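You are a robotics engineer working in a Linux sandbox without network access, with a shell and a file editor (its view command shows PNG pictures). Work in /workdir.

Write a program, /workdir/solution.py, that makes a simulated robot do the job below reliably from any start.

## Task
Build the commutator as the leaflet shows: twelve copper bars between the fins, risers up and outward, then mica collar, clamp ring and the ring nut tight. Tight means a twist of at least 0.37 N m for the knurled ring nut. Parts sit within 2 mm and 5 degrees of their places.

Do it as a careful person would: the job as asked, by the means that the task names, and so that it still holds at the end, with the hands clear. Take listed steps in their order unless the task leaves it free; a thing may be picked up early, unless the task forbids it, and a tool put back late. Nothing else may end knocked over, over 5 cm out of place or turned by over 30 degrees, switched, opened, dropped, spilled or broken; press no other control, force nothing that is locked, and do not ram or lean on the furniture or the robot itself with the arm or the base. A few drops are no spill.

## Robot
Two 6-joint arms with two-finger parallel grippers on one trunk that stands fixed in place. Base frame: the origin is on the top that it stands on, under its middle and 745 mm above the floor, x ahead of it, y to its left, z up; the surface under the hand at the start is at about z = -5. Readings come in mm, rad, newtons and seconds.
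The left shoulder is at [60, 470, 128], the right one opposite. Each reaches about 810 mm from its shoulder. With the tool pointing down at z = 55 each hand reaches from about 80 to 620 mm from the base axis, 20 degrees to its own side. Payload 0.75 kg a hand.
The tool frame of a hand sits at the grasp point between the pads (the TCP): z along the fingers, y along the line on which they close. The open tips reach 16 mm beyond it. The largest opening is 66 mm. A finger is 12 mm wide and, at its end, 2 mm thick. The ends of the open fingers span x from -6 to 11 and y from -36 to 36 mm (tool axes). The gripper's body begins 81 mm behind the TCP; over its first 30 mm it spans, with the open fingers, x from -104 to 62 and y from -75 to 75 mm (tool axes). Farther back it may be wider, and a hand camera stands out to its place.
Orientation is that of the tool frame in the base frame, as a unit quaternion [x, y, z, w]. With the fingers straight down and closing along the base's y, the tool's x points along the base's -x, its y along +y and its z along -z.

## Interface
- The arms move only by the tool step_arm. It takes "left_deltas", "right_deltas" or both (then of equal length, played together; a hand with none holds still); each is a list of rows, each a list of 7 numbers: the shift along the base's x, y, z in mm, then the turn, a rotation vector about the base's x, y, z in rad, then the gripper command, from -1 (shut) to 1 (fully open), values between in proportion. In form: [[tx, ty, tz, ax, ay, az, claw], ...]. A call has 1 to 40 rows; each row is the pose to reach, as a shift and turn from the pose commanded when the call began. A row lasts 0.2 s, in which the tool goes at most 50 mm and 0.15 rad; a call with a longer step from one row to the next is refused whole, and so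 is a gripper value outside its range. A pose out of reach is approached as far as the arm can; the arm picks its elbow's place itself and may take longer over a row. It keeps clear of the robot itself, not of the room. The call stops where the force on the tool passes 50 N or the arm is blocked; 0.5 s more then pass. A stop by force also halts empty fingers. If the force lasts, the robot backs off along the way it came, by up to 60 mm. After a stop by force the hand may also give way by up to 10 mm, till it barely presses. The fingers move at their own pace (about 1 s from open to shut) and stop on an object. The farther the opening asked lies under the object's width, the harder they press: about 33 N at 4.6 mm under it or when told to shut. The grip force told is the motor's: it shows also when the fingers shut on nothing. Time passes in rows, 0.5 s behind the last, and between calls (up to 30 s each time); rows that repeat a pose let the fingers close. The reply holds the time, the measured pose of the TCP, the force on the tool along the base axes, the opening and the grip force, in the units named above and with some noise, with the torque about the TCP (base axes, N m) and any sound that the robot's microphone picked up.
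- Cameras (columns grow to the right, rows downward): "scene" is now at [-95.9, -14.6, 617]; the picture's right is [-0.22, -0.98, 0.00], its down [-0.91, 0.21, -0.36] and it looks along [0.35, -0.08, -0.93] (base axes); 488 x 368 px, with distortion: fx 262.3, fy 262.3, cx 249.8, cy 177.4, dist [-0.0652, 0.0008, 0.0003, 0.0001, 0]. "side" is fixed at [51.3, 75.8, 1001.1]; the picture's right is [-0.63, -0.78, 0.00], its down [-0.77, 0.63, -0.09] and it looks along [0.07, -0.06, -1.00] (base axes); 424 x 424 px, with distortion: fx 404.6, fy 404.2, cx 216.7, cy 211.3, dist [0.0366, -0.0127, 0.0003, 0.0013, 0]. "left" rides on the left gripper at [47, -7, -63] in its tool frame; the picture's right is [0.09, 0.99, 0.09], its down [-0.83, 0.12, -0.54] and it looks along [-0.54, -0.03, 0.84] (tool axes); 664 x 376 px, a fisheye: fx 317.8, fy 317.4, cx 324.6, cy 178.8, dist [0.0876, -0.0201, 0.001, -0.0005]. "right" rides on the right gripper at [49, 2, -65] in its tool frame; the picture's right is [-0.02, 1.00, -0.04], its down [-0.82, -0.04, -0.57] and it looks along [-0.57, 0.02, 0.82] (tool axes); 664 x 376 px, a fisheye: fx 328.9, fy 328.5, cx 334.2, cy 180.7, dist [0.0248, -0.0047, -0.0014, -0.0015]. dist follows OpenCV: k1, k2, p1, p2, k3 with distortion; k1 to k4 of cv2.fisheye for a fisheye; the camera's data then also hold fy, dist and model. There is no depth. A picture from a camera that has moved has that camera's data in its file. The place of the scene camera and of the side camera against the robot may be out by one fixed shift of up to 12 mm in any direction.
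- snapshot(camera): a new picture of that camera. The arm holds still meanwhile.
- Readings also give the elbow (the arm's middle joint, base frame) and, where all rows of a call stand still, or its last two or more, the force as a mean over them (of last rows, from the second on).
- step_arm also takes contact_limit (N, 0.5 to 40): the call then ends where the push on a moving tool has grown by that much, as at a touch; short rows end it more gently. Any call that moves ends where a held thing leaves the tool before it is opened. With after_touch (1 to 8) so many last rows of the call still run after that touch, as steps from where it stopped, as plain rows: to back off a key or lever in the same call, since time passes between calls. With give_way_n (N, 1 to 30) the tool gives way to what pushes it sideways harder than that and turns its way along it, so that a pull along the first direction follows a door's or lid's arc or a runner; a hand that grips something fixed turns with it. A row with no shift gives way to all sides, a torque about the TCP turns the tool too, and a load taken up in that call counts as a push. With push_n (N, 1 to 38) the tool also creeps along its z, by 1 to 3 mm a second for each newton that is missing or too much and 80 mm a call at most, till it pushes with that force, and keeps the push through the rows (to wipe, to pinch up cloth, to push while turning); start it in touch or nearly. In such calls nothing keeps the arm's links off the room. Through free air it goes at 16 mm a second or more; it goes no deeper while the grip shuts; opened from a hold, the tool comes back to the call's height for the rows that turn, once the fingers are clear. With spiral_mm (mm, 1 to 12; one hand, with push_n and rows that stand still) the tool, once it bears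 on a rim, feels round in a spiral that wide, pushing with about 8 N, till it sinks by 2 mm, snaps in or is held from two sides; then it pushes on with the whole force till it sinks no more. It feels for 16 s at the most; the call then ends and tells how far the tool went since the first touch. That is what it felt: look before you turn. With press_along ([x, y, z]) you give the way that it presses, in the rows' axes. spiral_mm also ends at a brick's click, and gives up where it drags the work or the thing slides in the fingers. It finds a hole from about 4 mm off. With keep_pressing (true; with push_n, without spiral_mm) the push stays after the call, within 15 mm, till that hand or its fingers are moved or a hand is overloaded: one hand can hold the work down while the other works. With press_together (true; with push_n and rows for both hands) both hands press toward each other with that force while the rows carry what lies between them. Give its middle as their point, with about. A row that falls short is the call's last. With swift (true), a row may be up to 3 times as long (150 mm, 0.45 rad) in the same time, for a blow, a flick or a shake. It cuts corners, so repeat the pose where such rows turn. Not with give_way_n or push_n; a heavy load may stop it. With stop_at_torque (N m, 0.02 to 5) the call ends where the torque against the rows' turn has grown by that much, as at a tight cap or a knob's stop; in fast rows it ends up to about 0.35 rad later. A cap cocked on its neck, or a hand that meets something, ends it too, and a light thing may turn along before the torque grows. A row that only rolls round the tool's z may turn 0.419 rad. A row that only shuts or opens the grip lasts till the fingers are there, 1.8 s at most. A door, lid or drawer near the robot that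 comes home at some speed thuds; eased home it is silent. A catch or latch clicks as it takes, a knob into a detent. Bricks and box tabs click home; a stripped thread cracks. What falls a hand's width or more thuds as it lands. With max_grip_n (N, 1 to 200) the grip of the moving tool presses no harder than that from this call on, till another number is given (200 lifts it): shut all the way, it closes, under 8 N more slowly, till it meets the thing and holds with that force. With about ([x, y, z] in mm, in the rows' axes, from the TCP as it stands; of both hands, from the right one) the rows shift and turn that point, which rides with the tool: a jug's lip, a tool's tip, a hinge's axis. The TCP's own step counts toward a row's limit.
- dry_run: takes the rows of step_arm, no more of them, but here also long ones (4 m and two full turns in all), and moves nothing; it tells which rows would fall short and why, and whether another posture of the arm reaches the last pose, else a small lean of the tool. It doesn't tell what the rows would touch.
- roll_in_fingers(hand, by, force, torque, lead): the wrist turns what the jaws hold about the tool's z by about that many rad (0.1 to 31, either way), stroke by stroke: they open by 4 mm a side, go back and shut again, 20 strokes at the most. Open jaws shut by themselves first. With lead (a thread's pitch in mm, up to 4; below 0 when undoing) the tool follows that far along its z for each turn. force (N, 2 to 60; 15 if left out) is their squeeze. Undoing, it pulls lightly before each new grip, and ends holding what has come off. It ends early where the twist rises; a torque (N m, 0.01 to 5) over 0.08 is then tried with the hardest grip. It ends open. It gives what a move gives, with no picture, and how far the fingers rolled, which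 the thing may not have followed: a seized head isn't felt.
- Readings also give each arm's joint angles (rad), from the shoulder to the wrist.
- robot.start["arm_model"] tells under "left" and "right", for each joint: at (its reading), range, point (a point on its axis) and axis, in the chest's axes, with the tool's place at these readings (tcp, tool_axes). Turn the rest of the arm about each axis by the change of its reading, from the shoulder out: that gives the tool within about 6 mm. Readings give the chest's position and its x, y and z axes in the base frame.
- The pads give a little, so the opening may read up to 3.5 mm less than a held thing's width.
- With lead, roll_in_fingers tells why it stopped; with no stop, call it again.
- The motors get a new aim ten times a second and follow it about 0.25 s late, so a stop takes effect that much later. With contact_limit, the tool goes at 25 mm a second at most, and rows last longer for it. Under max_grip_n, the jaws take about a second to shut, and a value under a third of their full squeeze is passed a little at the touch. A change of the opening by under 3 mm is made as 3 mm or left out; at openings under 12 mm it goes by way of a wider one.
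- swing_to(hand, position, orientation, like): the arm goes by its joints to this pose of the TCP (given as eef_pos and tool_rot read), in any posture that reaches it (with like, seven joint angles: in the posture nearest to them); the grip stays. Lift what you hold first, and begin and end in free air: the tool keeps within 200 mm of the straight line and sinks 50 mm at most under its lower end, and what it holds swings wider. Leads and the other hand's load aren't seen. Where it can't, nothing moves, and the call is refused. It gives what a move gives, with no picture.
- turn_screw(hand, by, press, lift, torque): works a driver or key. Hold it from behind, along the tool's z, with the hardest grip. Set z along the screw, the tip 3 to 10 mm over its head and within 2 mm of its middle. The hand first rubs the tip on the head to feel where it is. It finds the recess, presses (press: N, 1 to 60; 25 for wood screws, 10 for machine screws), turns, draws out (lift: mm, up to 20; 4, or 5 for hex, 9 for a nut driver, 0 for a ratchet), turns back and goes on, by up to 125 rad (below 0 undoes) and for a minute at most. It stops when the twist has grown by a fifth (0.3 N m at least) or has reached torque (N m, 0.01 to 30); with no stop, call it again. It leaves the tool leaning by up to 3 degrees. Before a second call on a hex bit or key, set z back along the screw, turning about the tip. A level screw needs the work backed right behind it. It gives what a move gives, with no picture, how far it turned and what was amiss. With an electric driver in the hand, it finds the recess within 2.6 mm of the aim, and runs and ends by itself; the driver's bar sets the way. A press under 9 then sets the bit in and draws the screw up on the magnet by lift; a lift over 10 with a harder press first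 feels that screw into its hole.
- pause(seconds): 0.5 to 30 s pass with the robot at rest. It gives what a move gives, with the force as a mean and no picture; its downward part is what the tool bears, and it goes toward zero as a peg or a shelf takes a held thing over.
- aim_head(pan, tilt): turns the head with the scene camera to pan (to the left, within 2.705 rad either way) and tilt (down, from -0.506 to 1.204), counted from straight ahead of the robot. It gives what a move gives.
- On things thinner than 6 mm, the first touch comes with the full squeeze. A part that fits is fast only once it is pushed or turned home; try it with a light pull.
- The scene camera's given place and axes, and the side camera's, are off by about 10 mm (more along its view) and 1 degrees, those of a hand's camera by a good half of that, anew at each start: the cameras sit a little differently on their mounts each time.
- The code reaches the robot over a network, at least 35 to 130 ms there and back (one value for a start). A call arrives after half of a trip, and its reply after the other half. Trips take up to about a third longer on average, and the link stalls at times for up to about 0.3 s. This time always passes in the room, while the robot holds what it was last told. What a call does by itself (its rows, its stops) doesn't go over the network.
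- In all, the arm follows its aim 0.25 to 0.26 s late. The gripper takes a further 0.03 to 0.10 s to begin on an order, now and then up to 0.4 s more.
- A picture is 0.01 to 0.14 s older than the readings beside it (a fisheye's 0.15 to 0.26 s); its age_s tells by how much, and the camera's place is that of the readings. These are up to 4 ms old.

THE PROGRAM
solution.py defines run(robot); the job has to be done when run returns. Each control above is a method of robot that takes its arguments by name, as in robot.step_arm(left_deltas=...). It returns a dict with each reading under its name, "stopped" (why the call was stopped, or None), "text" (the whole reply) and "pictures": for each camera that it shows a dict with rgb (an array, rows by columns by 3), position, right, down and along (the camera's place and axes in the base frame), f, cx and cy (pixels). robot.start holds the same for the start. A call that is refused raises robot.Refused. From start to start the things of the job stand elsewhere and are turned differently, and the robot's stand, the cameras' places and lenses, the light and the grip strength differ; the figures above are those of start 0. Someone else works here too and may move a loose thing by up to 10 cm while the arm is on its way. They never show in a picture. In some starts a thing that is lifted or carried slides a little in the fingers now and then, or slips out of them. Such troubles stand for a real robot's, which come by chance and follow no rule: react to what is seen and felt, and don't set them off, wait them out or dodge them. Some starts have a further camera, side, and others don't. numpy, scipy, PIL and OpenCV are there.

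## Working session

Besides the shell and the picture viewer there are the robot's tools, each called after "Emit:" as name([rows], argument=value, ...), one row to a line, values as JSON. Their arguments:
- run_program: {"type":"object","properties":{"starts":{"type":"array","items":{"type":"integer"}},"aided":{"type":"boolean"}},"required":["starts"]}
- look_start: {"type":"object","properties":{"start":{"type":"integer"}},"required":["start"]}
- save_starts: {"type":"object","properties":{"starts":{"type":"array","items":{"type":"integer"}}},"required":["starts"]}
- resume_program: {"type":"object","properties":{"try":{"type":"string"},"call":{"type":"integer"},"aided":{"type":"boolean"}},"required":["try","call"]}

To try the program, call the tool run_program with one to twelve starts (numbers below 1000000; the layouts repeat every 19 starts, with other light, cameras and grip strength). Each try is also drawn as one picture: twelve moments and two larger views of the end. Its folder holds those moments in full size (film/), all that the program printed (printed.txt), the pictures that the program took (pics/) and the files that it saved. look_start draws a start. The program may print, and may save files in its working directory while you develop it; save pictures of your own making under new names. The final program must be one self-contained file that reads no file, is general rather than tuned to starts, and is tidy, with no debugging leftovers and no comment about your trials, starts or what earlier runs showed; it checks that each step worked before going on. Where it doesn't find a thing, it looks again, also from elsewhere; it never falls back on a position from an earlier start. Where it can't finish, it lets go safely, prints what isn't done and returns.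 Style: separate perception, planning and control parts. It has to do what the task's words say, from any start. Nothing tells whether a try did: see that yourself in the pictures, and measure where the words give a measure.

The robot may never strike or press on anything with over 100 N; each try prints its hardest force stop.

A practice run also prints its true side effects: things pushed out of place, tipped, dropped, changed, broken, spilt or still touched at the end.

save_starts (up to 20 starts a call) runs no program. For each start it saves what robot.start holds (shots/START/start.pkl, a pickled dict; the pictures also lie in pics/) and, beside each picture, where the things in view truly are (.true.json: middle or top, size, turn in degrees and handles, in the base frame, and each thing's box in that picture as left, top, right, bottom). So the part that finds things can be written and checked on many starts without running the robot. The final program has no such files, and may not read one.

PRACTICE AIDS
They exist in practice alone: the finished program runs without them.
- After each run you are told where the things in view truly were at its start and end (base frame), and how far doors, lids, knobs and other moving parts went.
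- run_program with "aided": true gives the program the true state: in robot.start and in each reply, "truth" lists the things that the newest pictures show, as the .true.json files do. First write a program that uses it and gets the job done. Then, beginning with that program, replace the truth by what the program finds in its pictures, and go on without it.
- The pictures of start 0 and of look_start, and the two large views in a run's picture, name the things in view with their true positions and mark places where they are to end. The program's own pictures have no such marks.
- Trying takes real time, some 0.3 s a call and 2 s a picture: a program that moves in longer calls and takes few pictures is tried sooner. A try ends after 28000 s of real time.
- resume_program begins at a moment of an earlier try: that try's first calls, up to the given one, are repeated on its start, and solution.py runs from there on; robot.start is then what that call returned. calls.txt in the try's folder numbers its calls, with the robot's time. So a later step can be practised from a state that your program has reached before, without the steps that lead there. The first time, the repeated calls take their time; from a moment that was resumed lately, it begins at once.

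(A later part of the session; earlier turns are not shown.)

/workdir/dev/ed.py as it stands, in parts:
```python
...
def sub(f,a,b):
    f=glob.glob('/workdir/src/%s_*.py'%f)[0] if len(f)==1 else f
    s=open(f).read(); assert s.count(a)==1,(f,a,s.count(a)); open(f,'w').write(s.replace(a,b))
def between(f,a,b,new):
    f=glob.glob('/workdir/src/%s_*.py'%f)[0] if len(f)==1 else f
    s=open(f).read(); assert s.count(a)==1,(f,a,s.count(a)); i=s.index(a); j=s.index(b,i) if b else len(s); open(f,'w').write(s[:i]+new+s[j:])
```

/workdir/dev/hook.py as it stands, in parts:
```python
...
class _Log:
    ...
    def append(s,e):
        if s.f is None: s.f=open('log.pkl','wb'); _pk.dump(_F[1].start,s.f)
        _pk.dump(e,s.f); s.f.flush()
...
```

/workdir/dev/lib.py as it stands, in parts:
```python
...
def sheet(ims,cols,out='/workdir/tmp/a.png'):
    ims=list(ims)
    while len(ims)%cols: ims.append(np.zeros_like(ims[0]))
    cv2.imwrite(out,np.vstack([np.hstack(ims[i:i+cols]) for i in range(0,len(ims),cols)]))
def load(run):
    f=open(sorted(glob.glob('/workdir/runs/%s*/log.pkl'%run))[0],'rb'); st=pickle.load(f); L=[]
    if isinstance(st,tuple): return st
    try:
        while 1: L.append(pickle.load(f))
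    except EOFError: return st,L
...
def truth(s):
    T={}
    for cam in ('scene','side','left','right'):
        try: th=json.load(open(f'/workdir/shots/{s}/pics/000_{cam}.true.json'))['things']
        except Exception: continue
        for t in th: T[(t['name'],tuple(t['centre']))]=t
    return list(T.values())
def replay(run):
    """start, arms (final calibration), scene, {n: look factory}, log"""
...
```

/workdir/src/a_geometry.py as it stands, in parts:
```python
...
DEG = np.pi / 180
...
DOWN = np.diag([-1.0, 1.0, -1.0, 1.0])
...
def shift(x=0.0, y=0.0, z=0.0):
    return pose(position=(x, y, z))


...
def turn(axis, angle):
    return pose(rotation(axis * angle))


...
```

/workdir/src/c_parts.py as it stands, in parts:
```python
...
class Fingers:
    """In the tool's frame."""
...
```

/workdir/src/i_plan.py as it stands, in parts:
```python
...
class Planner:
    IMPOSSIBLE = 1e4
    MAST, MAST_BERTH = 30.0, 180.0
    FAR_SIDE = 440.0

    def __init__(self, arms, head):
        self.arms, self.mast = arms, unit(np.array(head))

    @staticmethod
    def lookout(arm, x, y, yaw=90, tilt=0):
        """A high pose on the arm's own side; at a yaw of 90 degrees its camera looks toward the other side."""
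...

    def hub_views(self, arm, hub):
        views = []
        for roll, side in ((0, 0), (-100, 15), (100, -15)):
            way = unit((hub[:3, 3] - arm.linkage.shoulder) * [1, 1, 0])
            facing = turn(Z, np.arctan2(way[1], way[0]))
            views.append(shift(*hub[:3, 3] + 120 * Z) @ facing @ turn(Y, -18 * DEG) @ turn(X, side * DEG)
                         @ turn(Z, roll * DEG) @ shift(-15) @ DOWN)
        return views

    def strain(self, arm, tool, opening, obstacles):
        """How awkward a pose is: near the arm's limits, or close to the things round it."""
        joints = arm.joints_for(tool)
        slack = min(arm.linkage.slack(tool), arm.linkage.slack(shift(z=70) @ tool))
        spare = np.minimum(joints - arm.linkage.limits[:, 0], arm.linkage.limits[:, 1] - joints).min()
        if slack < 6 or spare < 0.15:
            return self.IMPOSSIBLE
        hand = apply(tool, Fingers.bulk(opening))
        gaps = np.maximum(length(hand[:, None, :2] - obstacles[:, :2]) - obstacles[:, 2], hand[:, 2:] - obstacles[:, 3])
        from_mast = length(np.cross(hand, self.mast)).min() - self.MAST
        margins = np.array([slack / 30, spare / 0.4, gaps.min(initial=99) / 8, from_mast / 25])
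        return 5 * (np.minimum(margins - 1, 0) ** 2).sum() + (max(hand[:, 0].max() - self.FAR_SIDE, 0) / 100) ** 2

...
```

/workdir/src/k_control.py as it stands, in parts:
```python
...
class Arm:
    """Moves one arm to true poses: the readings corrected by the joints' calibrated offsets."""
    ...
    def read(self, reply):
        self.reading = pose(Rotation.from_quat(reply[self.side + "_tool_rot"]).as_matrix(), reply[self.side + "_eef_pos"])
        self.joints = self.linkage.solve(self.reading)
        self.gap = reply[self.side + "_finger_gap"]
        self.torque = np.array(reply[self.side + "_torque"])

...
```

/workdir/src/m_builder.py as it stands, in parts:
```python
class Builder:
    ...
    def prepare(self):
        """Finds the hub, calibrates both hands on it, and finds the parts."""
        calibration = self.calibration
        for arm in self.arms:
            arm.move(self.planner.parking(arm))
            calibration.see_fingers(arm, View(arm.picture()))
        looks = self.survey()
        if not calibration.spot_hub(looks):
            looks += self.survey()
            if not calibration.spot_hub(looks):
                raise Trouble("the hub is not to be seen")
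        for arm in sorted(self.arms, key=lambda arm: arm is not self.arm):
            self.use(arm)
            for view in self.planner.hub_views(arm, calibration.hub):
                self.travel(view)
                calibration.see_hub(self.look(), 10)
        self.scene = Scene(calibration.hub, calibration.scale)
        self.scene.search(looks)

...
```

```bash
cd /workdir && cat src/g_scene.py src/h_arm_model.py dev/hook.py dev/lib.py dev/show.py dev/mk.sh dev/ed.py dev/e8.py
```

```text
# ======================================================================================
# Perception: what stands where
# ======================================================================================


class Part:
    def __init__(self, kind, place, score=1.0):
        self.kind, self.place, self.score = kind, place, score


class Scene:
    """The hub with what is fitted to it, and the loose parts where they were last seen."""

    TILES = grid((X, 330, Look.TILE), (Y, 540, Look.TILE)) + [270, 0, 0]

    def __init__(self, hub, scale):
        self.hub, self.scale = hub, scale
        self.table = hub[2, 3] + Hub.TABLE * scale
        self.shapes = {kind: kind.shape().scaled(scale) for kind in (Hub, Bar, Collar, ClampRing, Nut)}
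        self.resting = {**self.shapes, Bar: Bar.shape(Bar.POCKET).scaled(scale)}
        self.loose, self.fitted, self.pockets = [], [], []

    def seats(self, kind):
        """The free places for a kind of part."""
        if kind is Bar:
            seats = [self.hub @ turn(Z, 2 * np.pi * k / Hub.SLOTS) @ shift(Hub.SEAT * self.scale) for k in range(Hub.SLOTS)]
        else:
            seats = [self.hub @ shift(z=kind.SEAT * self.scale)]
        taken = [part.place for part in self.fitted if part.kind is kind]
        return [seat for seat in seats if all(length(seat[:2, 3] - place[:2, 3]) > 10 for place in taken)]

    def things(self, without=None):
        """What may hide a part: (shape, pose) pairs."""
        parts = [Part(Hub, self.hub)] + self.fitted + self.loose
        return [(self.shapes[part.kind], part.place) for part in parts if part is not without]

    def obstacles(self, without=None):
        """Upright cylinders round everything: x, y, radius and top."""
        k = self.scale
        rows = [[*self.hub[:2, 3], radius * k, self.hub[2, 3] + top * k] for radius, top in
                ((1.3 * Hub.PLATE, Hub.PLATE_TOP), (Hub.CUP_OUT, Hub.FIN_TOP), (Hub.SHAFT, Hub.SHAFT_TOP))]
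        rows += [[*part.place[:2, 3], part.kind.RADIUS * k, part.place[2, 3] + part.kind.HEIGHT * k]
                 for part in self.fitted + self.loose if part is not without]
        rows += [[*pocket, 32 * k, self.table + (Bar.POCKET + Bar.POCKET_FLOOR) * k] for pocket in self.pockets]
        return np.array(rows)

    def candidates(self, kind, looks):
        """Places where one of the looks shows something like the part."""
        shape, count = self.resting[kind], len(self.seats(kind))
        tiles = self.TILES + Z * (self.table + (Bar.POCKET_FLOOR if kind is Bar else 0))
        attitudes = [turn(Z, angle) for angle in np.arange(24 if kind is Bar else 1) * 15 * DEG]
        body = (grid((X, 10, 10), (Y, 10, 10))[:, None] + kind.body()[::3]).reshape(-1, 3)
        found = []
        for look in looks:
            likely = look.shows(tiles[:, None] + shape.points[::10], 0.4) & (length(tiles - self.hub[:3, 3]) > 70)
            likely &= look.share(look.colours[kind.COLOUR], tiles[:, None] + body) > 0.03
            found += distinct(look.scan(shape, attitudes, tiles[likely]), 20)[:count + 2]
        return [place for _, place in distinct(found, 15, 20 * X)[:3 * count + 3]]

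    def judged(self, kind, place, looks):
        """The part at about that place, scored by its edges and colour in the nearest looks."""
        shape = self.resting[kind]
        looks = [look for look in looks if look.shows(apply(place, shape.points)[None], 0.7)[0]]
        looks = sorted(looks, key=lambda look: look.distance(place[:3, 3]))[:4]
        if not looks:
            return Part(kind, place, 0.0)
        fits = [look.find(shape, place, [2, 2, 2, 0.02, 0.02, 0.1 if kind is Bar else 0.001]) for look in looks]
        colour = np.mean([look.share(look.colours[kind.COLOUR], apply(fit.place, kind.body())[None])
                          for look, fit in zip(looks, fits)])
        score = sum(fit.score for fit in fits) / (len(fits) + 0.2) * min(1, 0.5 + colour)
        middle = np.mean([fit.place[:3, 3] for fit in fits], axis=0)
        return Part(kind, shift(*middle) @ turn(Z, heading(fits[0].place)), score)

    def search(self, looks):
        """Replaces the loose parts by those that the looks show."""
        kinds = [kind for kind in (Bar, Collar, ClampRing, Nut) if self.seats(kind)]
        found = [self.judged(kind, place, looks) for kind in kinds for place in self.candidates(kind, looks)]
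        self.loose = []
        for part in sorted(found, key=lambda part: -part.score):
            wanted = sum(other.kind is part.kind for other in self.loose) < len(self.seats(part.kind))
            apart = all(length(part.place[:2, 3] - other.place[:2, 3]) > 0.8 * (part.kind.RADIUS + other.kind.RADIUS)
                        for other in self.loose)
            if wanted and apart and part.score > Fit.SOUND:
                self.loose.append(part)
        self.pockets += [part.place[:2, 3] for part in self.loose if part.kind is Bar]
        return found


# ======================================================================================
# Planning: the arms' kinematics
# ======================================================================================


class Linkage:
    """A six-joint arm with a spherical wrist, built from the robot's own arm model.

    The last joint is counted about the tool's z for both arms.
    """

    JOINTS = [0, 1, 3, 4, 5, 6]

    def __init__(self, model, chest):
        self.rest = np.array(model["at"])[self.JOINTS]
        self.limits = np.array(model["range"])[self.JOINTS]
        self.points = apply(chest, model["point"])[self.JOINTS]
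        self.axes = unit(np.array(model["axis"])[self.JOINTS] @ chest[:3, :3].T)
        self.tool = chest @ pose(Rotation.from_matrix(np.transpose(model["tool_axes"])).as_matrix(), model["tcp"])
        if self.axes[5] @ self.tool[:3, 2] < 0:
            self.axes[5], self.rest[5], self.limits[5] = -self.axes[5], -self.rest[5], -self.limits[5, ::-1]
        self.shoulder, elbow, wrist = self.points[[1, 2, 4]]
        self.upper, self.fore = elbow - self.shoulder, wrist - elbow
        self.wrist = apply(inverse(self.tool), wrist)

    def chain(self, joints):
        """The tool's pose, and a point and the axis of each joint."""
        frame, points, axes = np.eye(4), [], []
        for point, axis, angle in zip(self.points, self.axes, joints - self.rest):
            points.append(apply(frame, point))
            axes.append(frame[:3, :3] @ axis)
            spin = rotation(axis * angle)
            frame = frame @ pose(spin, point - spin @ point)
        return frame @ self.tool, np.array(points), np.array(axes)

    def forward(self, joints):
        return self.chain(joints)[0]

    def slack(self, tool):
        """By how much the arm is short of being stretched at this pose."""
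        return length(self.upper) + length(self.fore) - length(apply(tool, self.wrist) - self.shoulder)

    def solve(self, tool):
        """Joint angles for a pose, elbow up and wrist bent as at rest. The limits are not checked."""
        a, turns = self.axes, np.zeros(6)
        way = apply(tool, self.wrist) - self.shoulder
        turns[0] = swing(a[0], self.upper + self.fore, way)
        bend = (way @ way - self.upper @ self.upper - self.fore @ self.fore) / (2 * length(self.upper) * length(self.fore))
        at_rest = swing(a[2], self.upper, self.fore)
        turns[2] = np.sign(at_rest) * np.arccos(np.clip(bend, -1, 1)) - at_rest
        frame = rotation(a[0] * turns[0])
        turns[1] = swing(a[1], self.upper + rotation(a[2] * turns[2]) @ self.fore, frame.T @ way)
        frame = frame @ rotation(a[1] * turns[1]) @ rotation(a[2] * turns[2])
        wrist = frame.T @ tool[:3, :3] @ self.tool[:3, :3].T
        at_rest = swing(a[4], a[3], a[5])
        turns[4] = np.sign(at_rest) * np.arccos(np.clip(a[3] @ wrist @ a[5], -1, 1)) - at_rest
        turns[3] = swing(a[3], rotation(a[4] * turns[4]) @ a[5], wrist @ a[5])
        turns[5] = swing(a[5], a[4], rotation(a[4] * -turns[4]) @ rotation(a[3] * -turns[3]) @ wrist @ a[4])
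        return wrapped(self.rest + turns)

    def line(self, start, end, step, turn_step):
        """Joint angles along a straight line of the tool, rolling it within the wrist's range."""
        first, last = self.forward(start), self.forward(end)
        tilt = np.cross(first[:3, 2], last[:3, 2])
        tilt = unit(tilt) * np.arctan2(length(tilt), first[:3, 2] @ last[:3, 2])
        way = np.r_[last[:3, 3] - first[:3, 3], tilt]
        spin = length(tilt) + np.abs(end - start)[[0, 3, 5]].sum()
        count = int(1.5 * max(length(way[:3]) / step, spin / turn_step)) + 1
        times = np.arange(1, count) / count
        path = []
        for share in times ** 2 * (3 - 2 * times):
            path.append(self.solve(moved(first, way * share)))
            path[-1][5] = start[5] + (end[5] - start[5]) * share
        return path + [end]



# ---- development hooks (not part of the final program)
import pickle as _pk, time as _time, traceback as _tb
np.set_printoptions(suppress=True, linewidth=200, precision=2)
class _Log:
    f=None
    def append(s,e):
        if s.f is None: s.f=open('log.pkl','wb'); _pk.dump(_F[1].start,s.f)
        _pk.dump(e,s.f); s.f.flush()
def _load(run):
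    import glob; f=open(sorted(glob.glob('/workdir/runs/%s*/log.pkl'%run))[0],'rb'); st=_pk.load(f); L=[]
    if isinstance(st,tuple): return st
    try:
        while 1: L.append(_pk.load(f))
    except EOFError: return st,L
LOG=_Log(); _F=[None]
def say(*a):
    if _F[0] is None: _F[0]=open('say.txt','w')
    print(*a,file=_F[0],flush=True)
def tw(d): return np.r_[d[:3],np.degrees(d[3:])].round(1)
def fr(T): return np.r_[T[:3,3],np.degrees(T[:2,2]),np.degrees(heading(T))].round(1)
class Spy:
    def __init__(s,robot):
        s._r=robot; s.n=0; s.pics=0; s.old=[]
        if 'REPLAY' in globals():
            s.start,log=_load(REPLAY[0])
            s.old=[e for e in log if e[2] is not None and e[3]<=REPLAY[1]]
        else: s.start=robot.start
        _F.append(s)
    def __getattr__(s,k):
        f=getattr(s._r,k)
        if not callable(f) or k=='Refused': return f
        def g(**kw):
            if s.n<len(s.old):
                k0,kw0,r,_=s.old[s.n]; assert k0==k,('replay differs',s.n+1,k0,k)
                for key in kw:
                    if key.endswith('deltas') and (key not in kw0 or np.abs(np.subtract(kw[key][-1],kw0[key][-1])).max()>.05): say('   REPLAY MISMATCH',s.n+1)
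            else: r=f(**kw)
            s.n+=1; s.last=r; LOG.append((k,kw,r,s.n))
            if k=='snapshot': s.pics+=1
            STD=("left_mean","right_mean",'time_s','left_eef','left_tool','left_wrist','left_torque','left_finger','left_grip','left_joint ','left_elbow','right_eef','right_tool','right_wrist','right_torque','right_finger','right_grip','right_joint ','right_elbow','chest','head','left joints allow','right joints allow')
            ex=[l for l in r.get('text','').split('\n') if not l.startswith(STD)]
            if ex and k!='snapshot': say('   #%d'%s.n,k,ex)
            return r
        return g
_move=Arm.move
def move(self,*g,**k):
    d=_move(self,*g,**k); say('   #%d'%self.robot.n,self.side[0],'move',g[-1][:3,3].round(1),'left',tw(d),'F',self.robot.last[self.side+'_wrist_force'],'gap',self.gap,'Tz',self.robot.last[self.side+'_torque'][2],'T' if k.get('touching') else '')
    LOG.append(('move',dict(side=self.side,goal=g[-1],cmd=self.command,q=self.joints,touch=k.get('touching')),None,self.robot.n)); return d
Arm.move=move
_run=run
def run(robot):
    t=_time.process_time()
    try: _run(Spy(robot))
    except BaseException: say(_tb.format_exc()); print(_tb.format_exc()[-600:])
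    finally:
        import resource; print('cpu',round(_time.process_time()-t),'MB',resource.getrusage(resource.RUSAGE_SELF).ru_maxrss//1000)
_learn=Lag.learn
def learn(self,*a):
    LOG.append(('learn',dict(side=self.linkage.shoulder[1]>0,a=a),None,_F[1].n)); _learn(self,*a)
Lag.learn=learn
_QUIET=[0]
def _wrap(cls,name,quiet=False,after=None):
    f=getattr(cls,name)
    def g(self,*a,**k):
        if not _QUIET[0]: say('#%d'%_F[1].n,name.upper(),*[getattr(x,'NAME','') for x in a])
        _QUIET[0]+=quiet
        try: r=f(self,*a,**k)
        finally: _QUIET[0]-=quiet
        if after: after(self,r,*a)
        return r
    setattr(cls,name,g)
_find=Look.find
def find(self,shape,exp,doubt,things=(),**k):
    f=_find(self,shape,exp,doubt,things,**k)
    if not _QUIET[0]:
        d=difference(inverse(exp)@f.place,np.eye(4))
        say('   #%d'%self.n,'find',len(shape.points),'score %.2f sight %d'%(f.score,f.sight),fr(f.place),'vs exp',tw(d))
        LOG.append(('fit',dict(name=len(shape.points),px=self.edges(shape,f.frame,self.blockers(things))[2],frame=f.frame,score=f.score,sight=f.sight,d=d,who=_tb.extract_stack()[-2].name,args=(exp,doubt,[(len(s.points),T) for s,T in things]),cal=(self.arm.side,self.joints,self.arm.offsets,self.arm.mount,self.arm.gap)),None,self.n))
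    return f
Look.find=find
_li=Look.__init__
def li(self,p,arm):
    _li(self,p,arm); self.n=_F[1].n; LOG.append(('view',dict(side=arm.side,joints=arm.joints,gap=arm.gap,tag=_tb.extract_stack()[-3].name),None,self.n))
Look.__init__=li
def _cal(c,r,*a):
    if c.hub is not None: say('   cal',r,fr(c.hub),round(c.scale,4),[np.degrees(a.offsets).round(1) for a in c.arms])
    LOG.append(('cal',dict(hub=c.hub,scale=c.scale,arms={a.side:(a.offsets,a.mount) for a in c.arms}),None,_F[1].n))
_wrap(Calibration,'see_fingers',after=lambda c,r,*a: say('   score',r))
_wrap(Calibration,'spot_hub',True,_cal); _wrap(Calibration,'see_hub',after=lambda *a: _QUIET[0] or _cal(*a))
_wrap(Scene,'search',True,lambda s,r,*a: [say('   ',p.kind.NAME,fr(p.place),round(p.score,2),'*' if p in s.loose else '') for p in r if p.score>.2])
_wrap(Planner,'choose',after=lambda s,p,*a: say('   plan',p.arm.side,round(p.cost,2),fr(p.part.place),'->',fr(p.seat),'tilt',round(np.degrees(lean(p.grip@DOWN))),'rolls',p.arm.joints_for(p.part.place@p.spin@p.grip)[5].round(2),p.arm.joints_for(p.seat@p.grip)[5].round(2),'slack',p.arm.linkage.slack(p.seat@p.grip).round()))
for _n in ('survey','take','release','insert_bar','slip_on','inspect','grasp_nut','tighten'):
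    if hasattr(Builder,_n): _wrap(Builder,_n)
_roll=Arm.roll
def roll(self,a,*r,**k):
    try: _roll(self,a,*r,**k)
    finally: say('   #%d roll %.1f'%(_F[1].n,np.degrees(a)),'q5 %.1f'%np.degrees(self.joints[5]),'tq',self.torque[2],'gap',self.gap,'F',_F[1].last[self.side+'_wrist_force'],'pad',apply(self.tool,Fingers.PAD).round(1))
Arm.roll=roll
_grip=Arm.grip
def grip(self,*a,**k):
    _grip(self,*a,**k); say('   #%d grip'%_F[1].n,np.round(a),'gap',self.gap,'pad',apply(self.tool,Fingers.PAD).round(1))
Arm.grip=grip
import glob,pickle,numpy as np,cv2,json,time
np.set_printoptions(suppress=True,linewidth=200,precision=3)
for f in sorted(glob.glob('/workdir/src/*.py')): exec(compile(open(f).read(),f,'exec'))
def snaps(run):
    out=[]
    for k,r in pickle.load(open(glob.glob(f'/workdir/runs/{run}*/log.pkl')[0],'rb')):
        if k=='snap':
            v=View(list(r['pictures'].values())[0]); v.r=r; v.tag=r['tag']; v.side=r['side']; v.raw=list(r['pictures'].values())[0]['rgb']; out.append(v)
    return out
def draw(v,items,sc=2,crop=None,blockers=(),text=None,gamma=0.7):
    im=((np.asarray(getattr(v,'raw',v.rgb))[...,::-1]/255.)**gamma*255).astype(np.uint8)
    im=cv2.resize(im,None,fx=sc,fy=sc,interpolation=cv2.INTER_CUBIC)
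    allp=[]
    for n,(sh,fr) in enumerate(items):
        px=v.edges(sh,fr,blockers)[2]; allp.append(px)
        for p in px: cv2.circle(im,tuple(np.round(((p+0.5)*sc-0.5)*16).astype(int)),12 if sc>1.5 else 6,[(0,255,0),(255,255,0),(0,255,255),(255,0,255)][n%4],-1,cv2.LINE_AA,4)
    if crop:
        c=(allp[0].min(0)+allp[0].max(0))/2*sc if len(allp) and len(allp[0]) else v.centre*sc
        im=cv2.getRectSubPix(im,crop,tuple(float(round(x))+.5 for x in c))
    if v.fisheye: im=np.ascontiguousarray(im[::-1,::-1])
    if text: cv2.putText(im,text,(4,16),0,0.5,(0,255,255),1)
    return im
def sheet(ims,cols,out='/workdir/tmp/a.png'):
    ims=list(ims)
    while len(ims)%cols: ims.append(np.zeros_like(ims[0]))
    cv2.imwrite(out,np.vstack([np.hstack(ims[i:i+cols]) for i in range(0,len(ims),cols)]))
def load(run):
    f=open(sorted(glob.glob('/workdir/runs/%s*/log.pkl'%run))[0],'rb'); st=pickle.load(f); L=[]
    if isinstance(st,tuple): return st
    try:
        while 1: L.append(pickle.load(f))
    except EOFError: return st,L
def survey(run):
    st,LOG=load(run)
    class Rb: start=st
    arms={s:Arm(Rb,s) for s in('left','right')}; cal=Calibration(list(arms.values()))
    for s,a in arms.items(): cal.see_fingers(a,View(st['pictures'][s]))
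    V=[]
    for i,(k,kw,r,n) in enumerate(LOG):
        if k=='view' and kw['tag']=='survey':
            a=arms[kw['side']]; p=LOG[i-1][2]['pictures'][a.side]; a.joints=kw['joints']; a.gap=kw['gap']; v=Look(p,a); v.raw=p['rgb']; v.n=n; V.append(v)
    return st,cal,V
def truth(s):
    T={}
    for cam in ('scene','side','left','right'):
        try: th=json.load(open(f'/workdir/shots/{s}/pics/000_{cam}.true.json'))['things']
        except Exception: continue
        for t in th: T[(t['name'],tuple(t['centre']))]=t
    return list(T.values())
def replay(run):
    """start, arms (final calibration), scene, {n: look factory}, log"""
    st,LOG=load(run)
    class Rb: start=st
    arms={s:Arm(Rb,s) for s in('left','right')}
    c=[kw for k,kw,r,n in LOG if k=='cal'][-1]
    for s,a in arms.items(): a.offsets,a.mount=c['arms'][s]
    pics={n:r['pictures'] for k,kw,r,n in LOG if k=='snapshot'}; views={n:kw for k,kw,r,n in LOG if k=='view'}
    def look(n):
        kw=views[n]; a=arms[kw['side']]; a.joints=kw['joints']; a.gap=kw['gap']; v=Look(pics[n][a.side],a); v.raw=pics[n][a.side]['rgb']; v.n=n; return v
    return Scene(c['hub'],c['scale']),views,look,LOG
NM={Collar:'mica',ClampRing:'steel',Nut:'knur',Bar:'copper'}
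# show.py run cols scale n1 n2 ... : pictures of calls with the fitted edges
import sys,pickle,glob,cv2,numpy as np
RUN,cols,sc=sys.argv[1],int(sys.argv[2]),float(sys.argv[3])
exec(open('/workdir/dev/lib.py').read()); st,LOG=load(RUN)
ims=[]
for a in sys.argv[4:]:
    plain=a.endswith('p'); a=a.rstrip('p'); crop=None
    if ':' in a: a,*crop=a.split(':'); crop=[int(c) for c in crop]
    n=int(a)
    r=[r for k,_,r,m in LOG if k=='snapshot' and m==n][0]; name,p=list(r['pictures'].items())[0]
    im=((p['rgb'][...,::-1]/255.)**0.75*255).astype(np.uint8); im=cv2.resize(im,None,fx=sc,fy=sc,interpolation=cv2.INTER_CUBIC if sc>1 else cv2.INTER_AREA)
    for i,f in enumerate([f for k,f,_,m in LOG if k=='fit' and m==n and not plain]):
        for q in f['px']: cv2.circle(im,tuple(np.round(((q+0.5)*sc-0.5)*16).astype(int)),10 if sc>1.5 else 3,[(0,255,0),(255,255,0),(0,255,255),(255,0,255)][i%4],-1,cv2.LINE_AA,4)
    if name in('left','right'): im=np.ascontiguousarray(im[::-1,::-1])
    if crop: im=cv2.getRectSubPix(im,(int(crop[2]*sc),int(crop[3]*sc)),(crop[0]*sc+.5,crop[1]*sc+.5))
    cv2.putText(im,a,(4,16),0,0.5,(0,255,255),1); ims.append(im)
H=max(i.shape[0] for i in ims);W=max(i.shape[1] for i in ims)
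ims=[np.pad(i,((0,H-i.shape[0]),(0,W-i.shape[1]),(0,0))) for i in ims]
while len(ims)%cols: ims.append(np.zeros_like(ims[0]))
cv2.imwrite('/workdir/tmp/a.png',np.vstack([np.hstack(ims[i:i+cols]) for i in range(0,len(ims),cols)]))
#!/bin/bash
# mk.sh [experiment] -> solution.py with dev hooks ; mk.sh final -> clean
cd /workdir
if [ "$1" = final ]; then cat src/*.py > solution.py; else cat src/*.py $@ dev/hook.py > solution.py; fi
python -m py_compile solution.py && wc -l solution.py
import glob
def sub(f,a,b):
    f=glob.glob('/workdir/src/%s_*.py'%f)[0] if len(f)==1 else f
    s=open(f).read(); assert s.count(a)==1,(f,a,s.count(a)); open(f,'w').write(s.replace(a,b))
def between(f,a,b,new):
    f=glob.glob('/workdir/src/%s_*.py'%f)[0] if len(f)==1 else f
    s=open(f).read(); assert s.count(a)==1,(f,a,s.count(a)); i=s.index(a); j=s.index(b,i) if b else len(s); open(f,'w').write(s[:i]+new+s[j:])
REPLAY=('011_start6',426)
def tighten(self):
    scene = self.scene; robot=self.robot
    def tr(tag):
        r=robot.snapshot(camera=arm.side); T=r['truth']; T=T['things'] if isinstance(T,dict) else T
        say('>>',tag,'q5 %.1f'%np.degrees(arm.joints[5]),'tq',arm.torque[2],'gap',arm.gap,[(t['yaw'],t['centre'][2]) for t in T if 'nut' in t['name']],[t['yaw'] for t in T if 'clamp' in t['name']])
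    over = shift(z=50) @ scene.fitted[-1].place @ DOWN
    self.use(max(self.arms, key=lambda arm: arm.linkage.slack(over)))
    arm = self.arm
    self.travel(over @ turn(Z, -Arm.ROLL - arm.joints_for(over)[5]))
    height = 7
    for i in range(14):
        height = self.grasp_nut(height, 12)
        if i==4: tr('grasped')
        try:
            arm.roll(2 * Arm.ROLL, Nut.PITCH, stop_at_torque=0.2)
        except Trouble:
            break
        height -= 1.2
        self.release(arm.gap + 13)
    tr('stop')
    self.release(arm.gap + 13); tr('released')
    height = self.grasp_nut(height, 200); tr('regrip')
    arm.roll(125*DEG,Nut.PITCH)
    for _ in range(70):
        arm.roll((4 if arm.torque[2]<.3 else 1.5)*DEG, Nut.PITCH); tr('step')
        if arm.torque[2] > 1.5 or arm.joints[5]>2.8: break
    self.release(arm.gap + 13); tr('released')
Builder.tighten=tighten
```

```bash
cd /workdir; ls runs | tail -20; grep -n "TROUBLE" -B14 -A8 runs/016_start15/say.txt | cut -c1-220 | head -60; python dev/show.py 016_start15 2 1 232p 235p 237p 239p
```

```text
014_start14
014_start2
014_start3
014_start4
014_start5
014_start9
015_start13
015_start14
015_start2
015_start3
016_start10
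016_start11
016_start12
016_start15
016_start16
016_start17
016_start4
016_start5
016_start8
016_start9
272-#219 INSPECT copper bar 
273-   #220 find 2007 score 0.50 sight 330 [277.2  49.8  21.7  -0.3  -0.2   9.7] vs exp [-0.3  0.7  0.2  0.1 -0.3  0.2]
274-   #220 find 494 score 0.72 sight 152 [ 243.4   20.8   21.8   -0.4    0.3 -139.3] vs exp [-0.3  0.7  0.4  0.4 -0.3  1. ]
275-#220 CHOOSE  copper bar 
276-   plan right 6.02 [ 293.3 -249.4    3.4    0.     0.   -13.1] -> [285.1   4.9  21.5   0.    0.  -80.4] tilt 0 rolls -0.6 0.94 slack 60.0
277-#220 TAKE 
278-   #223 r move [ 296.8 -247.2   94.9] left [ 0.3  0.6  0.8  0.2 -0.  -0.1] F [1.1, 0.8, 1.9] gap 36.1 Tz 0.02 
279-   #224 find 386 score 0.62 sight 176 [ 293.8 -250.4    4.7   -0.4   -0.2  -13.7] vs exp [ 0.7 -0.8  1.3  0.3 -0.4 -0.6]
280-   #225 r move [ 296.7 -248.5   77.2] left [ 0.1  0.6 -1.4  0.2 -0.1 -0. ] F [0.8, 0.4, 3.6] gap 36.1 Tz 0.07 
281-   #226 r move [ 296.7 -248.5   77.2] left [ 0.2  0.3 -0.1 -0.2  0.2  0.1] F [-0.5, -0.3, 2.9] gap 36.1 Tz 0.04 
282-   #227 find 386 score 0.61 sight 184 [ 293.7 -250.8    5.5   -0.9   -0.2  -13.8] vs exp [ 0.  -0.4  0.8  0.1 -0.4 -0. ]
283-   #228 r move [ 296.3 -248.8   62.1] left [ 0.2  0.8  0.2  0.1 -0.2  0.1] F [1.9, -0.7, 3.0] gap 36.1 Tz 0.03 
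284-   #229 grip [0] gap 18.2 pad [ 295.8 -252.3   50. ]
285-   #230 step_arm ['stopped in row 7 (right hand): the held thing left the tool; the commanded pose is now the measured one']
286:TROUBLE stopped in row 7 (right hand): the held thing left the tool; the commanded pose is now the measured one
287-   #231 r move [ 296.9 -248.   145.7] left [-0.2  0.2  0.1  0.1  0.1 -0.3] F [0.4, -0.4, -4.5] gap 65.9 Tz 0.0 
288-#232 SURVEY
289-   #234 r move [ 330. -380.  200.] left [ 1.   0.9  1.5 -0.1 -0.4  0.1] F [-5.7, -1.2, -3.4] gap 65.9 Tz 0.06 
290-   #236 r move [ 300. -240.  200.] left [-0.1  0.1  1.4 -0.   0.2  0.2] F [-4.6, -6.0, -3.2] gap 65.9 Tz 0.06 
291-   #238 r move [300. -90. 200.] left [ 0.4  0.2  0.8  0.2 -0.1 -0. ] F [-5.8, -9.8, -3.9] gap 65.9 Tz -0.11 
292-   #241 r move [220. -30. 200.] left [-0.4 -0.9 -0.5 -0.1  0.  -0. ] F [-1.9, -8.2, -3.5] gap 65.9 Tz -0.07 
293-   #244 r move [ 330. -130.  200.] left [-0.7  0.1 -0.5  0.   0.2  0.1] F [4.5, 9.6, 2.3] gap 65.9 Tz -0.11 
294-   #248 r move [ 180. -180.  200.] left [ 1.2 -0.1  0.4 -0.3  0.  -0.1] F [2.0, 5.6, 1.7] gap 65.9 Tz 0.08 
--
403-   #370 r move [ 250. -390.  200.] left [-0.  -0.2  0.5  0.2  0.1 -0.2] F [3.7, 3.4, 2.1] gap 65.9 Tz -0.07 
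404-   #371 l move [200. 370. 200.] left [-0.6  0.3  0.3  0.2  0.  -0.2] F [-0.2, 2.6, -0.2] gap 65.9 Tz -0.12 
405-   #373 l move [160. 250. 200.] left [ 0.1  0.2 -0.1  0.2  0.1  0.1] F [-1.3, 5.5, -2.9] gap 65.9 Tz -0.08 
406-   #375 l move [170. 130. 200.] left [-2.  -0.5 -0.5  0.   0.1  0.3] F [-1.9, 8.0, -3.8] gap 65.9 Tz -0.08 
407-   #377 l move [200.  10. 200.] left [ 1.  -0.1 -0.1 -0.   0.1 -0.2] F [-3.2, 13.0, -5.0] gap 65.9 Tz -0.09 
408-   #379 l move [330.  10. 200.] left [-1.6 -1.1  0.5 -0.1 -0.3 -0.2] F [-9.3, 15.0, -6.7] gap 65.9 Tz 0.09 
409-   #381 l move [330. 130. 200.] left [ 0.1  0.1 -1.7 -0.   0.1 -0.1] F [7.4, -9.0, 3.6] gap 65.9 Tz 0.12 
410-   #383 l move [340. 250. 200.] left [ 2.3  0.9 -0.9  0.3  0.3  0.3] F [7.3, -6.3, 3.3] gap 65.9 Tz 0.0 
411-   #385 l move [360. 370. 200.] left [-0.3  1.8  1.3  0.2  0.1  0.1] F [6.4, -4.3, 1.5] gap 65.9 Tz 0.1 
412-#386 SEARCH 
413-    mica collar [325.4 218.7  -2.6   0.    0.    0. ] 0.56 *
414-    clamp ring [361.6 -88.9  -3.6   0.    0.   -0. ] 0.49 *
415-    ring nut [ 391.6 -215.9   -3.4    0.     0.    -0. ] 0.52 *
416-    ring nut [ 563.1 -105.9   -3.     0.     0.    -0. ] 0.21 
417:TROUBLE no copper bar is to be seen
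418-#386 SURVEY
419-   #388 l move [330. 380. 200.] left [-0.2  0.5 -0.3  0.3 -0.3 -0. ] F [1.3, -1.7, 1.7] gap 65.9 Tz -0.06 
420-   #390 l move [300. 240. 200.] left [-2.1 -0.4  0.9  0.   0.2 -0.2] F [-6.1, 5.5, -3.4] gap 65.9 Tz -0.08 
421-   #392 l move [300.  90. 200.] left [ 1.5 -1.6  0.6 -0.  -0.1  0.2] F [-7.0, 11.3, -4.6] gap 65.9 Tz 0.01 
422-   #395 l move [220.  30. 200.] left [-0.1  0.4 -0.4  0.   0.2 -0.3] F [-1.7, 6.4, -3.5] gap 65.9 Tz 0.12 
423-   #398 l move [330. 130. 200.] left [ 0.4  0.5 -0.4  0.2 -0.3  0.1] F [5.8, -9.3, 2.8] gap 65.9 Tz 0.06 
424-   #402 l move [180. 180. 200.] left [-0.6 -1.2  0.6  0.1 -0.1  0. ] F [0.8, 0.7, -0.7] gap 65.9 Tz -0.07 
425-   #405 l move [200. 240. 200.] left [ 0.2  0.5  0.2  0.  -0.   0. ] F [0.9, -3.7, -0.4] gap 65.9 Tz 0.06 
--
428-   #414 l move [250. 390. 200.] left [ 1.5 -1.1  0.5 -0.  -0.1  0.3] F [-1.2, 2.0, 0.3] gap 65.9 Tz -0.04 
429-   #416 r move [ 330. -380.  200.] left [-0.1 -0.   0.3 -0.   0.1  0.2] F [-5.8, -1.9, -3.2] gap 65.9 Tz 0.08 
430-   #418 r move [ 300. -240.  200.] left [ 0.   1.3  1.4  0.2 -0.1  0.3] F [-4.2, -4.9, -2.5] gap 65.9 Tz 0.08 
431-   #420 r move [300. -90. 200.] left [ 0.4 -0.3 -0.7 -0.1 -0.3  0. ] F [-5.3, -8.7, -4.4] gap 65.9 Tz -0.02 
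432-   #423 r move [220. -30. 200.] left [-0.9 -2.2 -0.1 -0.5  0.1 -0.2] F [-0.4, -2.5, 0.3] gap 65.9 Tz -0.07 
433-   #426 r move [ 330. -130.  200.] left [ 0.4 -1.  -0.8 -0.2  0.  -0. ] F [4.7, 7.9, 3.2] gap 65.9 Tz -0.08 
434-   #430 r move [ 180. -180.  200.] left [-0.4  0.4  0.5 -0.2  0.   0. ] F [2.8, 6.0, 1.7] gap 65.9 Tz 0.08 
435-   #433 r move [ 200. -240.  200.] left [ 0.2  0.9 -0.7 -0.2 -0.   0. ] F [2.1, 5.5, 2.6] gap 65.9 Tz -0.09 
436-   #435 r move [ 340. -340.  200.] left [ 0.2 -1.6  1.5  0.1  0.1 -0.1] F [-5.8, -1.4, -1.7] gap 65.9 Tz -0.11 
437-   #439 r move [ 260. -330.  200.] left [-0.1  0.2 -1.6 -0.1  0.2  0.2] F [4.8, 2.4, 0.9] gap 65.9 Tz 0.1 
438-#440 SEARCH 
439-    mica collar [324.8 219.4  -3.1   0.    0.    0. ] 0.58 *
```

View /workdir/tmp/a.png

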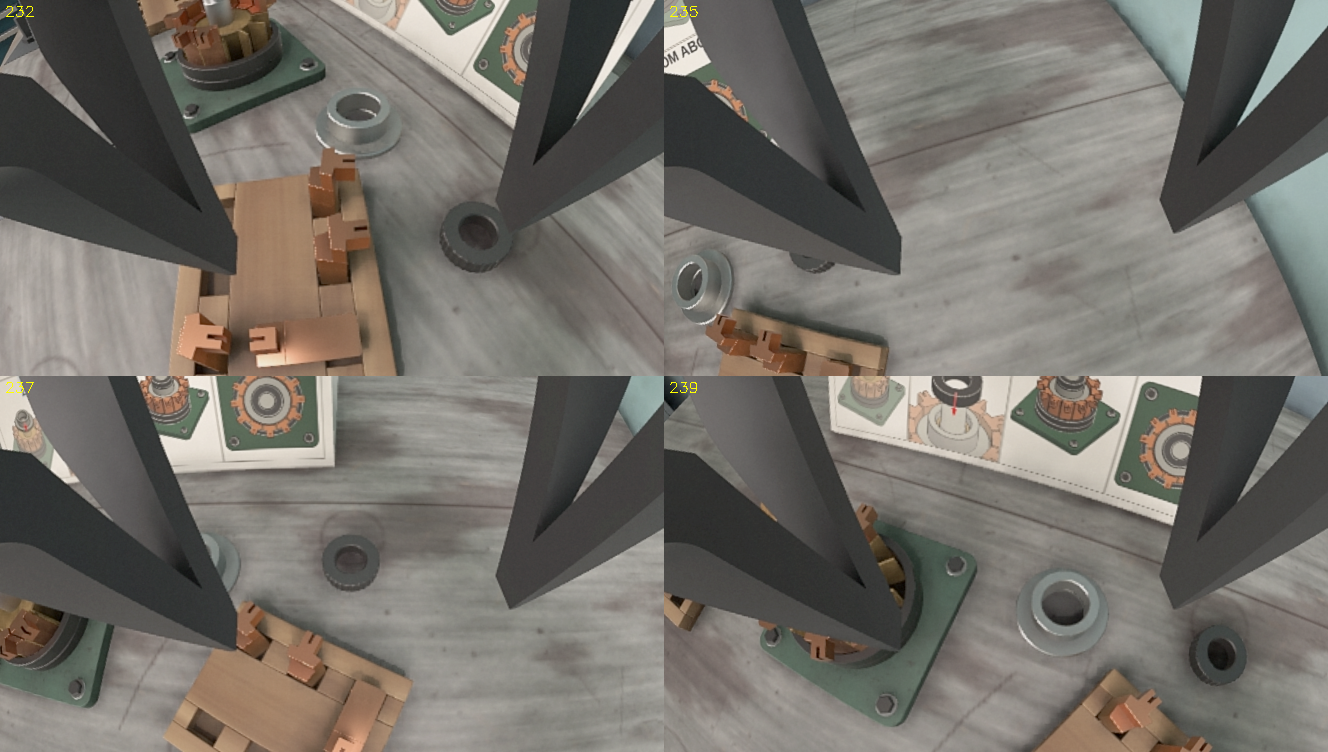

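```bash
cd /workdir; cat > tmp/cm.py <<'E'
exec(open('/workdir/dev/lib.py').read())
ims=[]
for run in ('016_start15','016_start4','016_start5','016_start8','016_start9','016_start10','016_start11','016_start12','016_start16','016_start17','015_start13','015_start2'):
    sc,views,look,LOG=replay(run)
    ns=[n for n in views if views[n]['tag']=='survey'][:16]
    L=[look(n) for n in ns]
    v=max(L,key=lambda v:v.colours['amber'][:188].sum())
    im=np.ascontiguousarray(v.raw[...,::-1]); m=im.copy(); m[v.colours['copper']>0]=(255,0,255)
    ys,xs=np.nonzero(v.colours['amber'][:220]); c=(float(np.median(xs)),float(np.median(ys)))
    ims.append(np.hstack([cv2.getRectSubPix(i,(220,190),c)[::-1,::-1] for i in (im,m)]))
sheet(ims,3)
import collections
C=collections.defaultdict(list)
for s in range(39):
    for t in truth(s): C[t['name']].append(t['centre'])
for k,v in C.items(): print(k,len(v),np.min(v,0),np.max(v,0))
E
python tmp/cm.py
```

```text
copper bar 468 [  -3. -331.   21.] [335. 331.  31.]
mica collar 39 [ 242. -259.    0.] [447. 239.  10.]
steel clamp ring 39 [ 262. -250.    2.] [448. 237.  12.]
knurled ring nut 39 [ 217. -405.   -3.] [495. 240.   6.]
leaflet 15 [ 506. -106.  115.] [587. 134. 137.]
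pocket block 24 [ 164. -229.   -1.] [285. 280.   9.]
```

View /workdir/tmp/a.png

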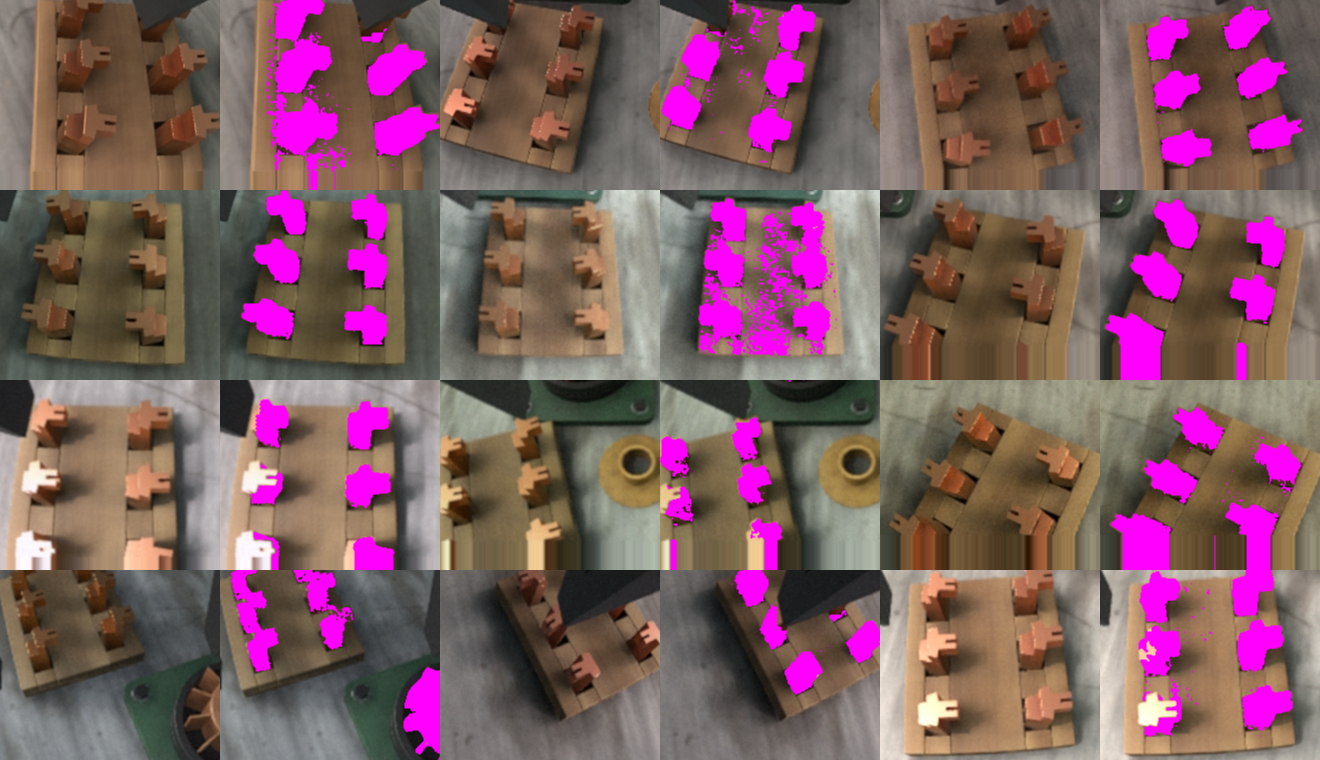

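```bash
cd /workdir && cp -r src src_ctx3 && python - <<'E'
exec(open('dev/ed.py').read())
between('i','    def hub_views(','    def strain(','''    def views(self, arm, point, obstacles):
        """Up to three poses from which the hand's camera sees a point from different sides."""
        way = point - arm.linkage.shoulder
        over = shift(*point + 120 * Z) @ turn(Z, np.arctan2(way[1], way[0]))
        views = []
        for roll, side in ((0, 0), (-100, 15), (100, -15)):
            options = [over @ turn(Y, -18 * DEG * share) @ turn(X, side * DEG * share) @ turn(Z, (roll + more) * DEG)
                       @ shift(-15) @ DOWN for more in (0, -35, 35) for share in (1, 0, -1)]
            views += [view for view in options if self.strain(arm, view, Fingers.OPEN, obstacles) < self.EASY][:1]
        return views

''')
sub('i',"    IMPOSSIBLE = 1e4\n","    EASY, IMPOSSIBLE = 5.0, 1e4\n")
sub('m',"self.planner.hub_views(arm, calibration.hub)","self.planner.views(arm, calibration.hub[:3, 3], np.zeros((0, 4)))")
E
cat > tmp/v.py <<'E'
exec(open('/workdir/dev/lib.py').read())
st,LOG=load('016_start15')
class Rb: start=st
arms=[Arm(Rb,s) for s in('left','right')]; P=Planner(arms,st['pictures']['scene']['position']); O=np.zeros((0,4))
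print(arms[0].linkage.wrist, arms[0].linkage.limits)
for xy in [(218,1),(231,-35),(256,-51),(198,19),(305,-48),(290,-53),(190,61),(318,-64),(196,-27),(278,-78),(214,-5),(299,2)]:
  for arm in arms:
    point=np.array([*xy,25.]); way=point-arm.linkage.shoulder
    over = shift(*point + 120 * Z) @ turn(Z, np.arctan2(way[1], way[0]))
    print(xy,arm.side,[round(P.strain(arm,over @ turn(Y, -18 * DEG) @ turn(X, side * DEG) @ turn(Z, roll * DEG)@ shift(-15) @ DOWN,66,O),1) for roll, side in ((0, 0), (-100, 15), (100, -15))],len(P.views(arm,point,O)),end=' | ')
  print()
for y in range(50,451,50): print(y,[len(P.views(arms[0],np.array([x,y,10.]),O)) for x in range(-50,551,50)])
E
python tmp/v.py
```

```text
[  -0.086    0.02  -199.753] [[-3.054  3.054]
 [-1.815  1.222]
 [ 0.035  3.107]
 [-3.054  3.054]
 [-1.833  2.199]
 [-3.054  3.054]]
(218, 1) left [np.float64(0.0), np.float64(0.0), np.float64(0.0)] 3 | (218, 1) right [np.float64(0.0), np.float64(0.0), np.float64(0.0)] 3 | 
(231, -35) left [np.float64(0.0), np.float64(0.0), np.float64(0.0)] 3 | (231, -35) right [np.float64(0.0), np.float64(0.0), np.float64(0.0)] 3 | 
(256, -51) left [np.float64(0.0), np.float64(0.0), np.float64(0.0)] 3 | (256, -51) right [np.float64(0.0), np.float64(0.0), np.float64(0.0)] 3 | 
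(198, 19) left [np.float64(0.0), np.float64(0.0), np.float64(0.0)] 3 | (198, 19) right [np.float64(0.0), np.float64(0.0), np.float64(0.0)] 3 | 
(305, -48) left [np.float64(0.0), np.float64(0.4), np.float64(0.4)] 3 | (305, -48) right [np.float64(0.0), np.float64(0.0), np.float64(0.0)] 3 | 
(290, -53) left [np.float64(0.0), np.float64(0.3), np.float64(0.3)] 3 | (290, -53) right [np.float64(0.0), np.float64(0.0), np.float64(0.0)] 3 | 
(190, 61) left [np.float64(0.0), np.float64(0.0), np.float64(0.0)] 3 | (190, 61) right [np.float64(0.0), np.float64(0.0), np.float64(0.0)] 3 | 
(318, -64) left [np.float64(0.4), 10000.0, 10000.0] 3 | (318, -64) right [np.float64(0.0), np.float64(0.0), np.float64(0.0)] 3 | 
(196, -27) left [np.float64(0.0), np.float64(0.0), np.float64(0.0)] 3 | (196, -27) right [np.float64(0.0), np.float64(0.0), np.float64(0.0)] 3 | 
(278, -78) left [np.float64(0.2), np.float64(3.1), np.float64(3.1)] 3 | (278, -78) right [np.float64(0.0), np.float64(0.0), np.float64(0.0)] 3 | 
(214, -5) left [np.float64(0.0), np.float64(0.0), np.float64(0.0)] 3 | (214, -5) right [np.float64(0.0), np.float64(0.0), np.float64(0.0)] 3 | 
(299, 2) left [np.float64(0.0), np.float64(0.0), np.float64(0.0)] 3 | (299, 2) right [np.float64(0.0), np.float64(0.0), np.float64(0.0)] 3 | 
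50 [0, 0, 2, 3, 3, 3, 3, 3, 3, 3, 3, 1, 0]
100 [3, 3, 3, 3, 3, 3, 3, 3, 3, 3, 3, 3, 0]
150 [3, 3, 3, 3, 3, 3, 3, 3, 3, 3, 3, 3, 3]
200 [3, 3, 3, 3, 3, 3, 3, 3, 3, 3, 3, 3, 3]
250 [3, 3, 3, 3, 3, 3, 3, 3, 3, 3, 3, 3, 3]
300 [3, 3, 3, 3, 3, 3, 3, 3, 3, 3, 3, 3, 3]
350 [3, 3, 3, 3, 3, 3, 3, 3, 3, 3, 3, 3, 3]
400 [3, 3, 3, 3, 3, 3, 3, 3, 3, 3, 3, 3, 3]
450 [3, 3, 3, 3, 3, 3, 3, 3, 3, 3, 3, 3, 3]
```

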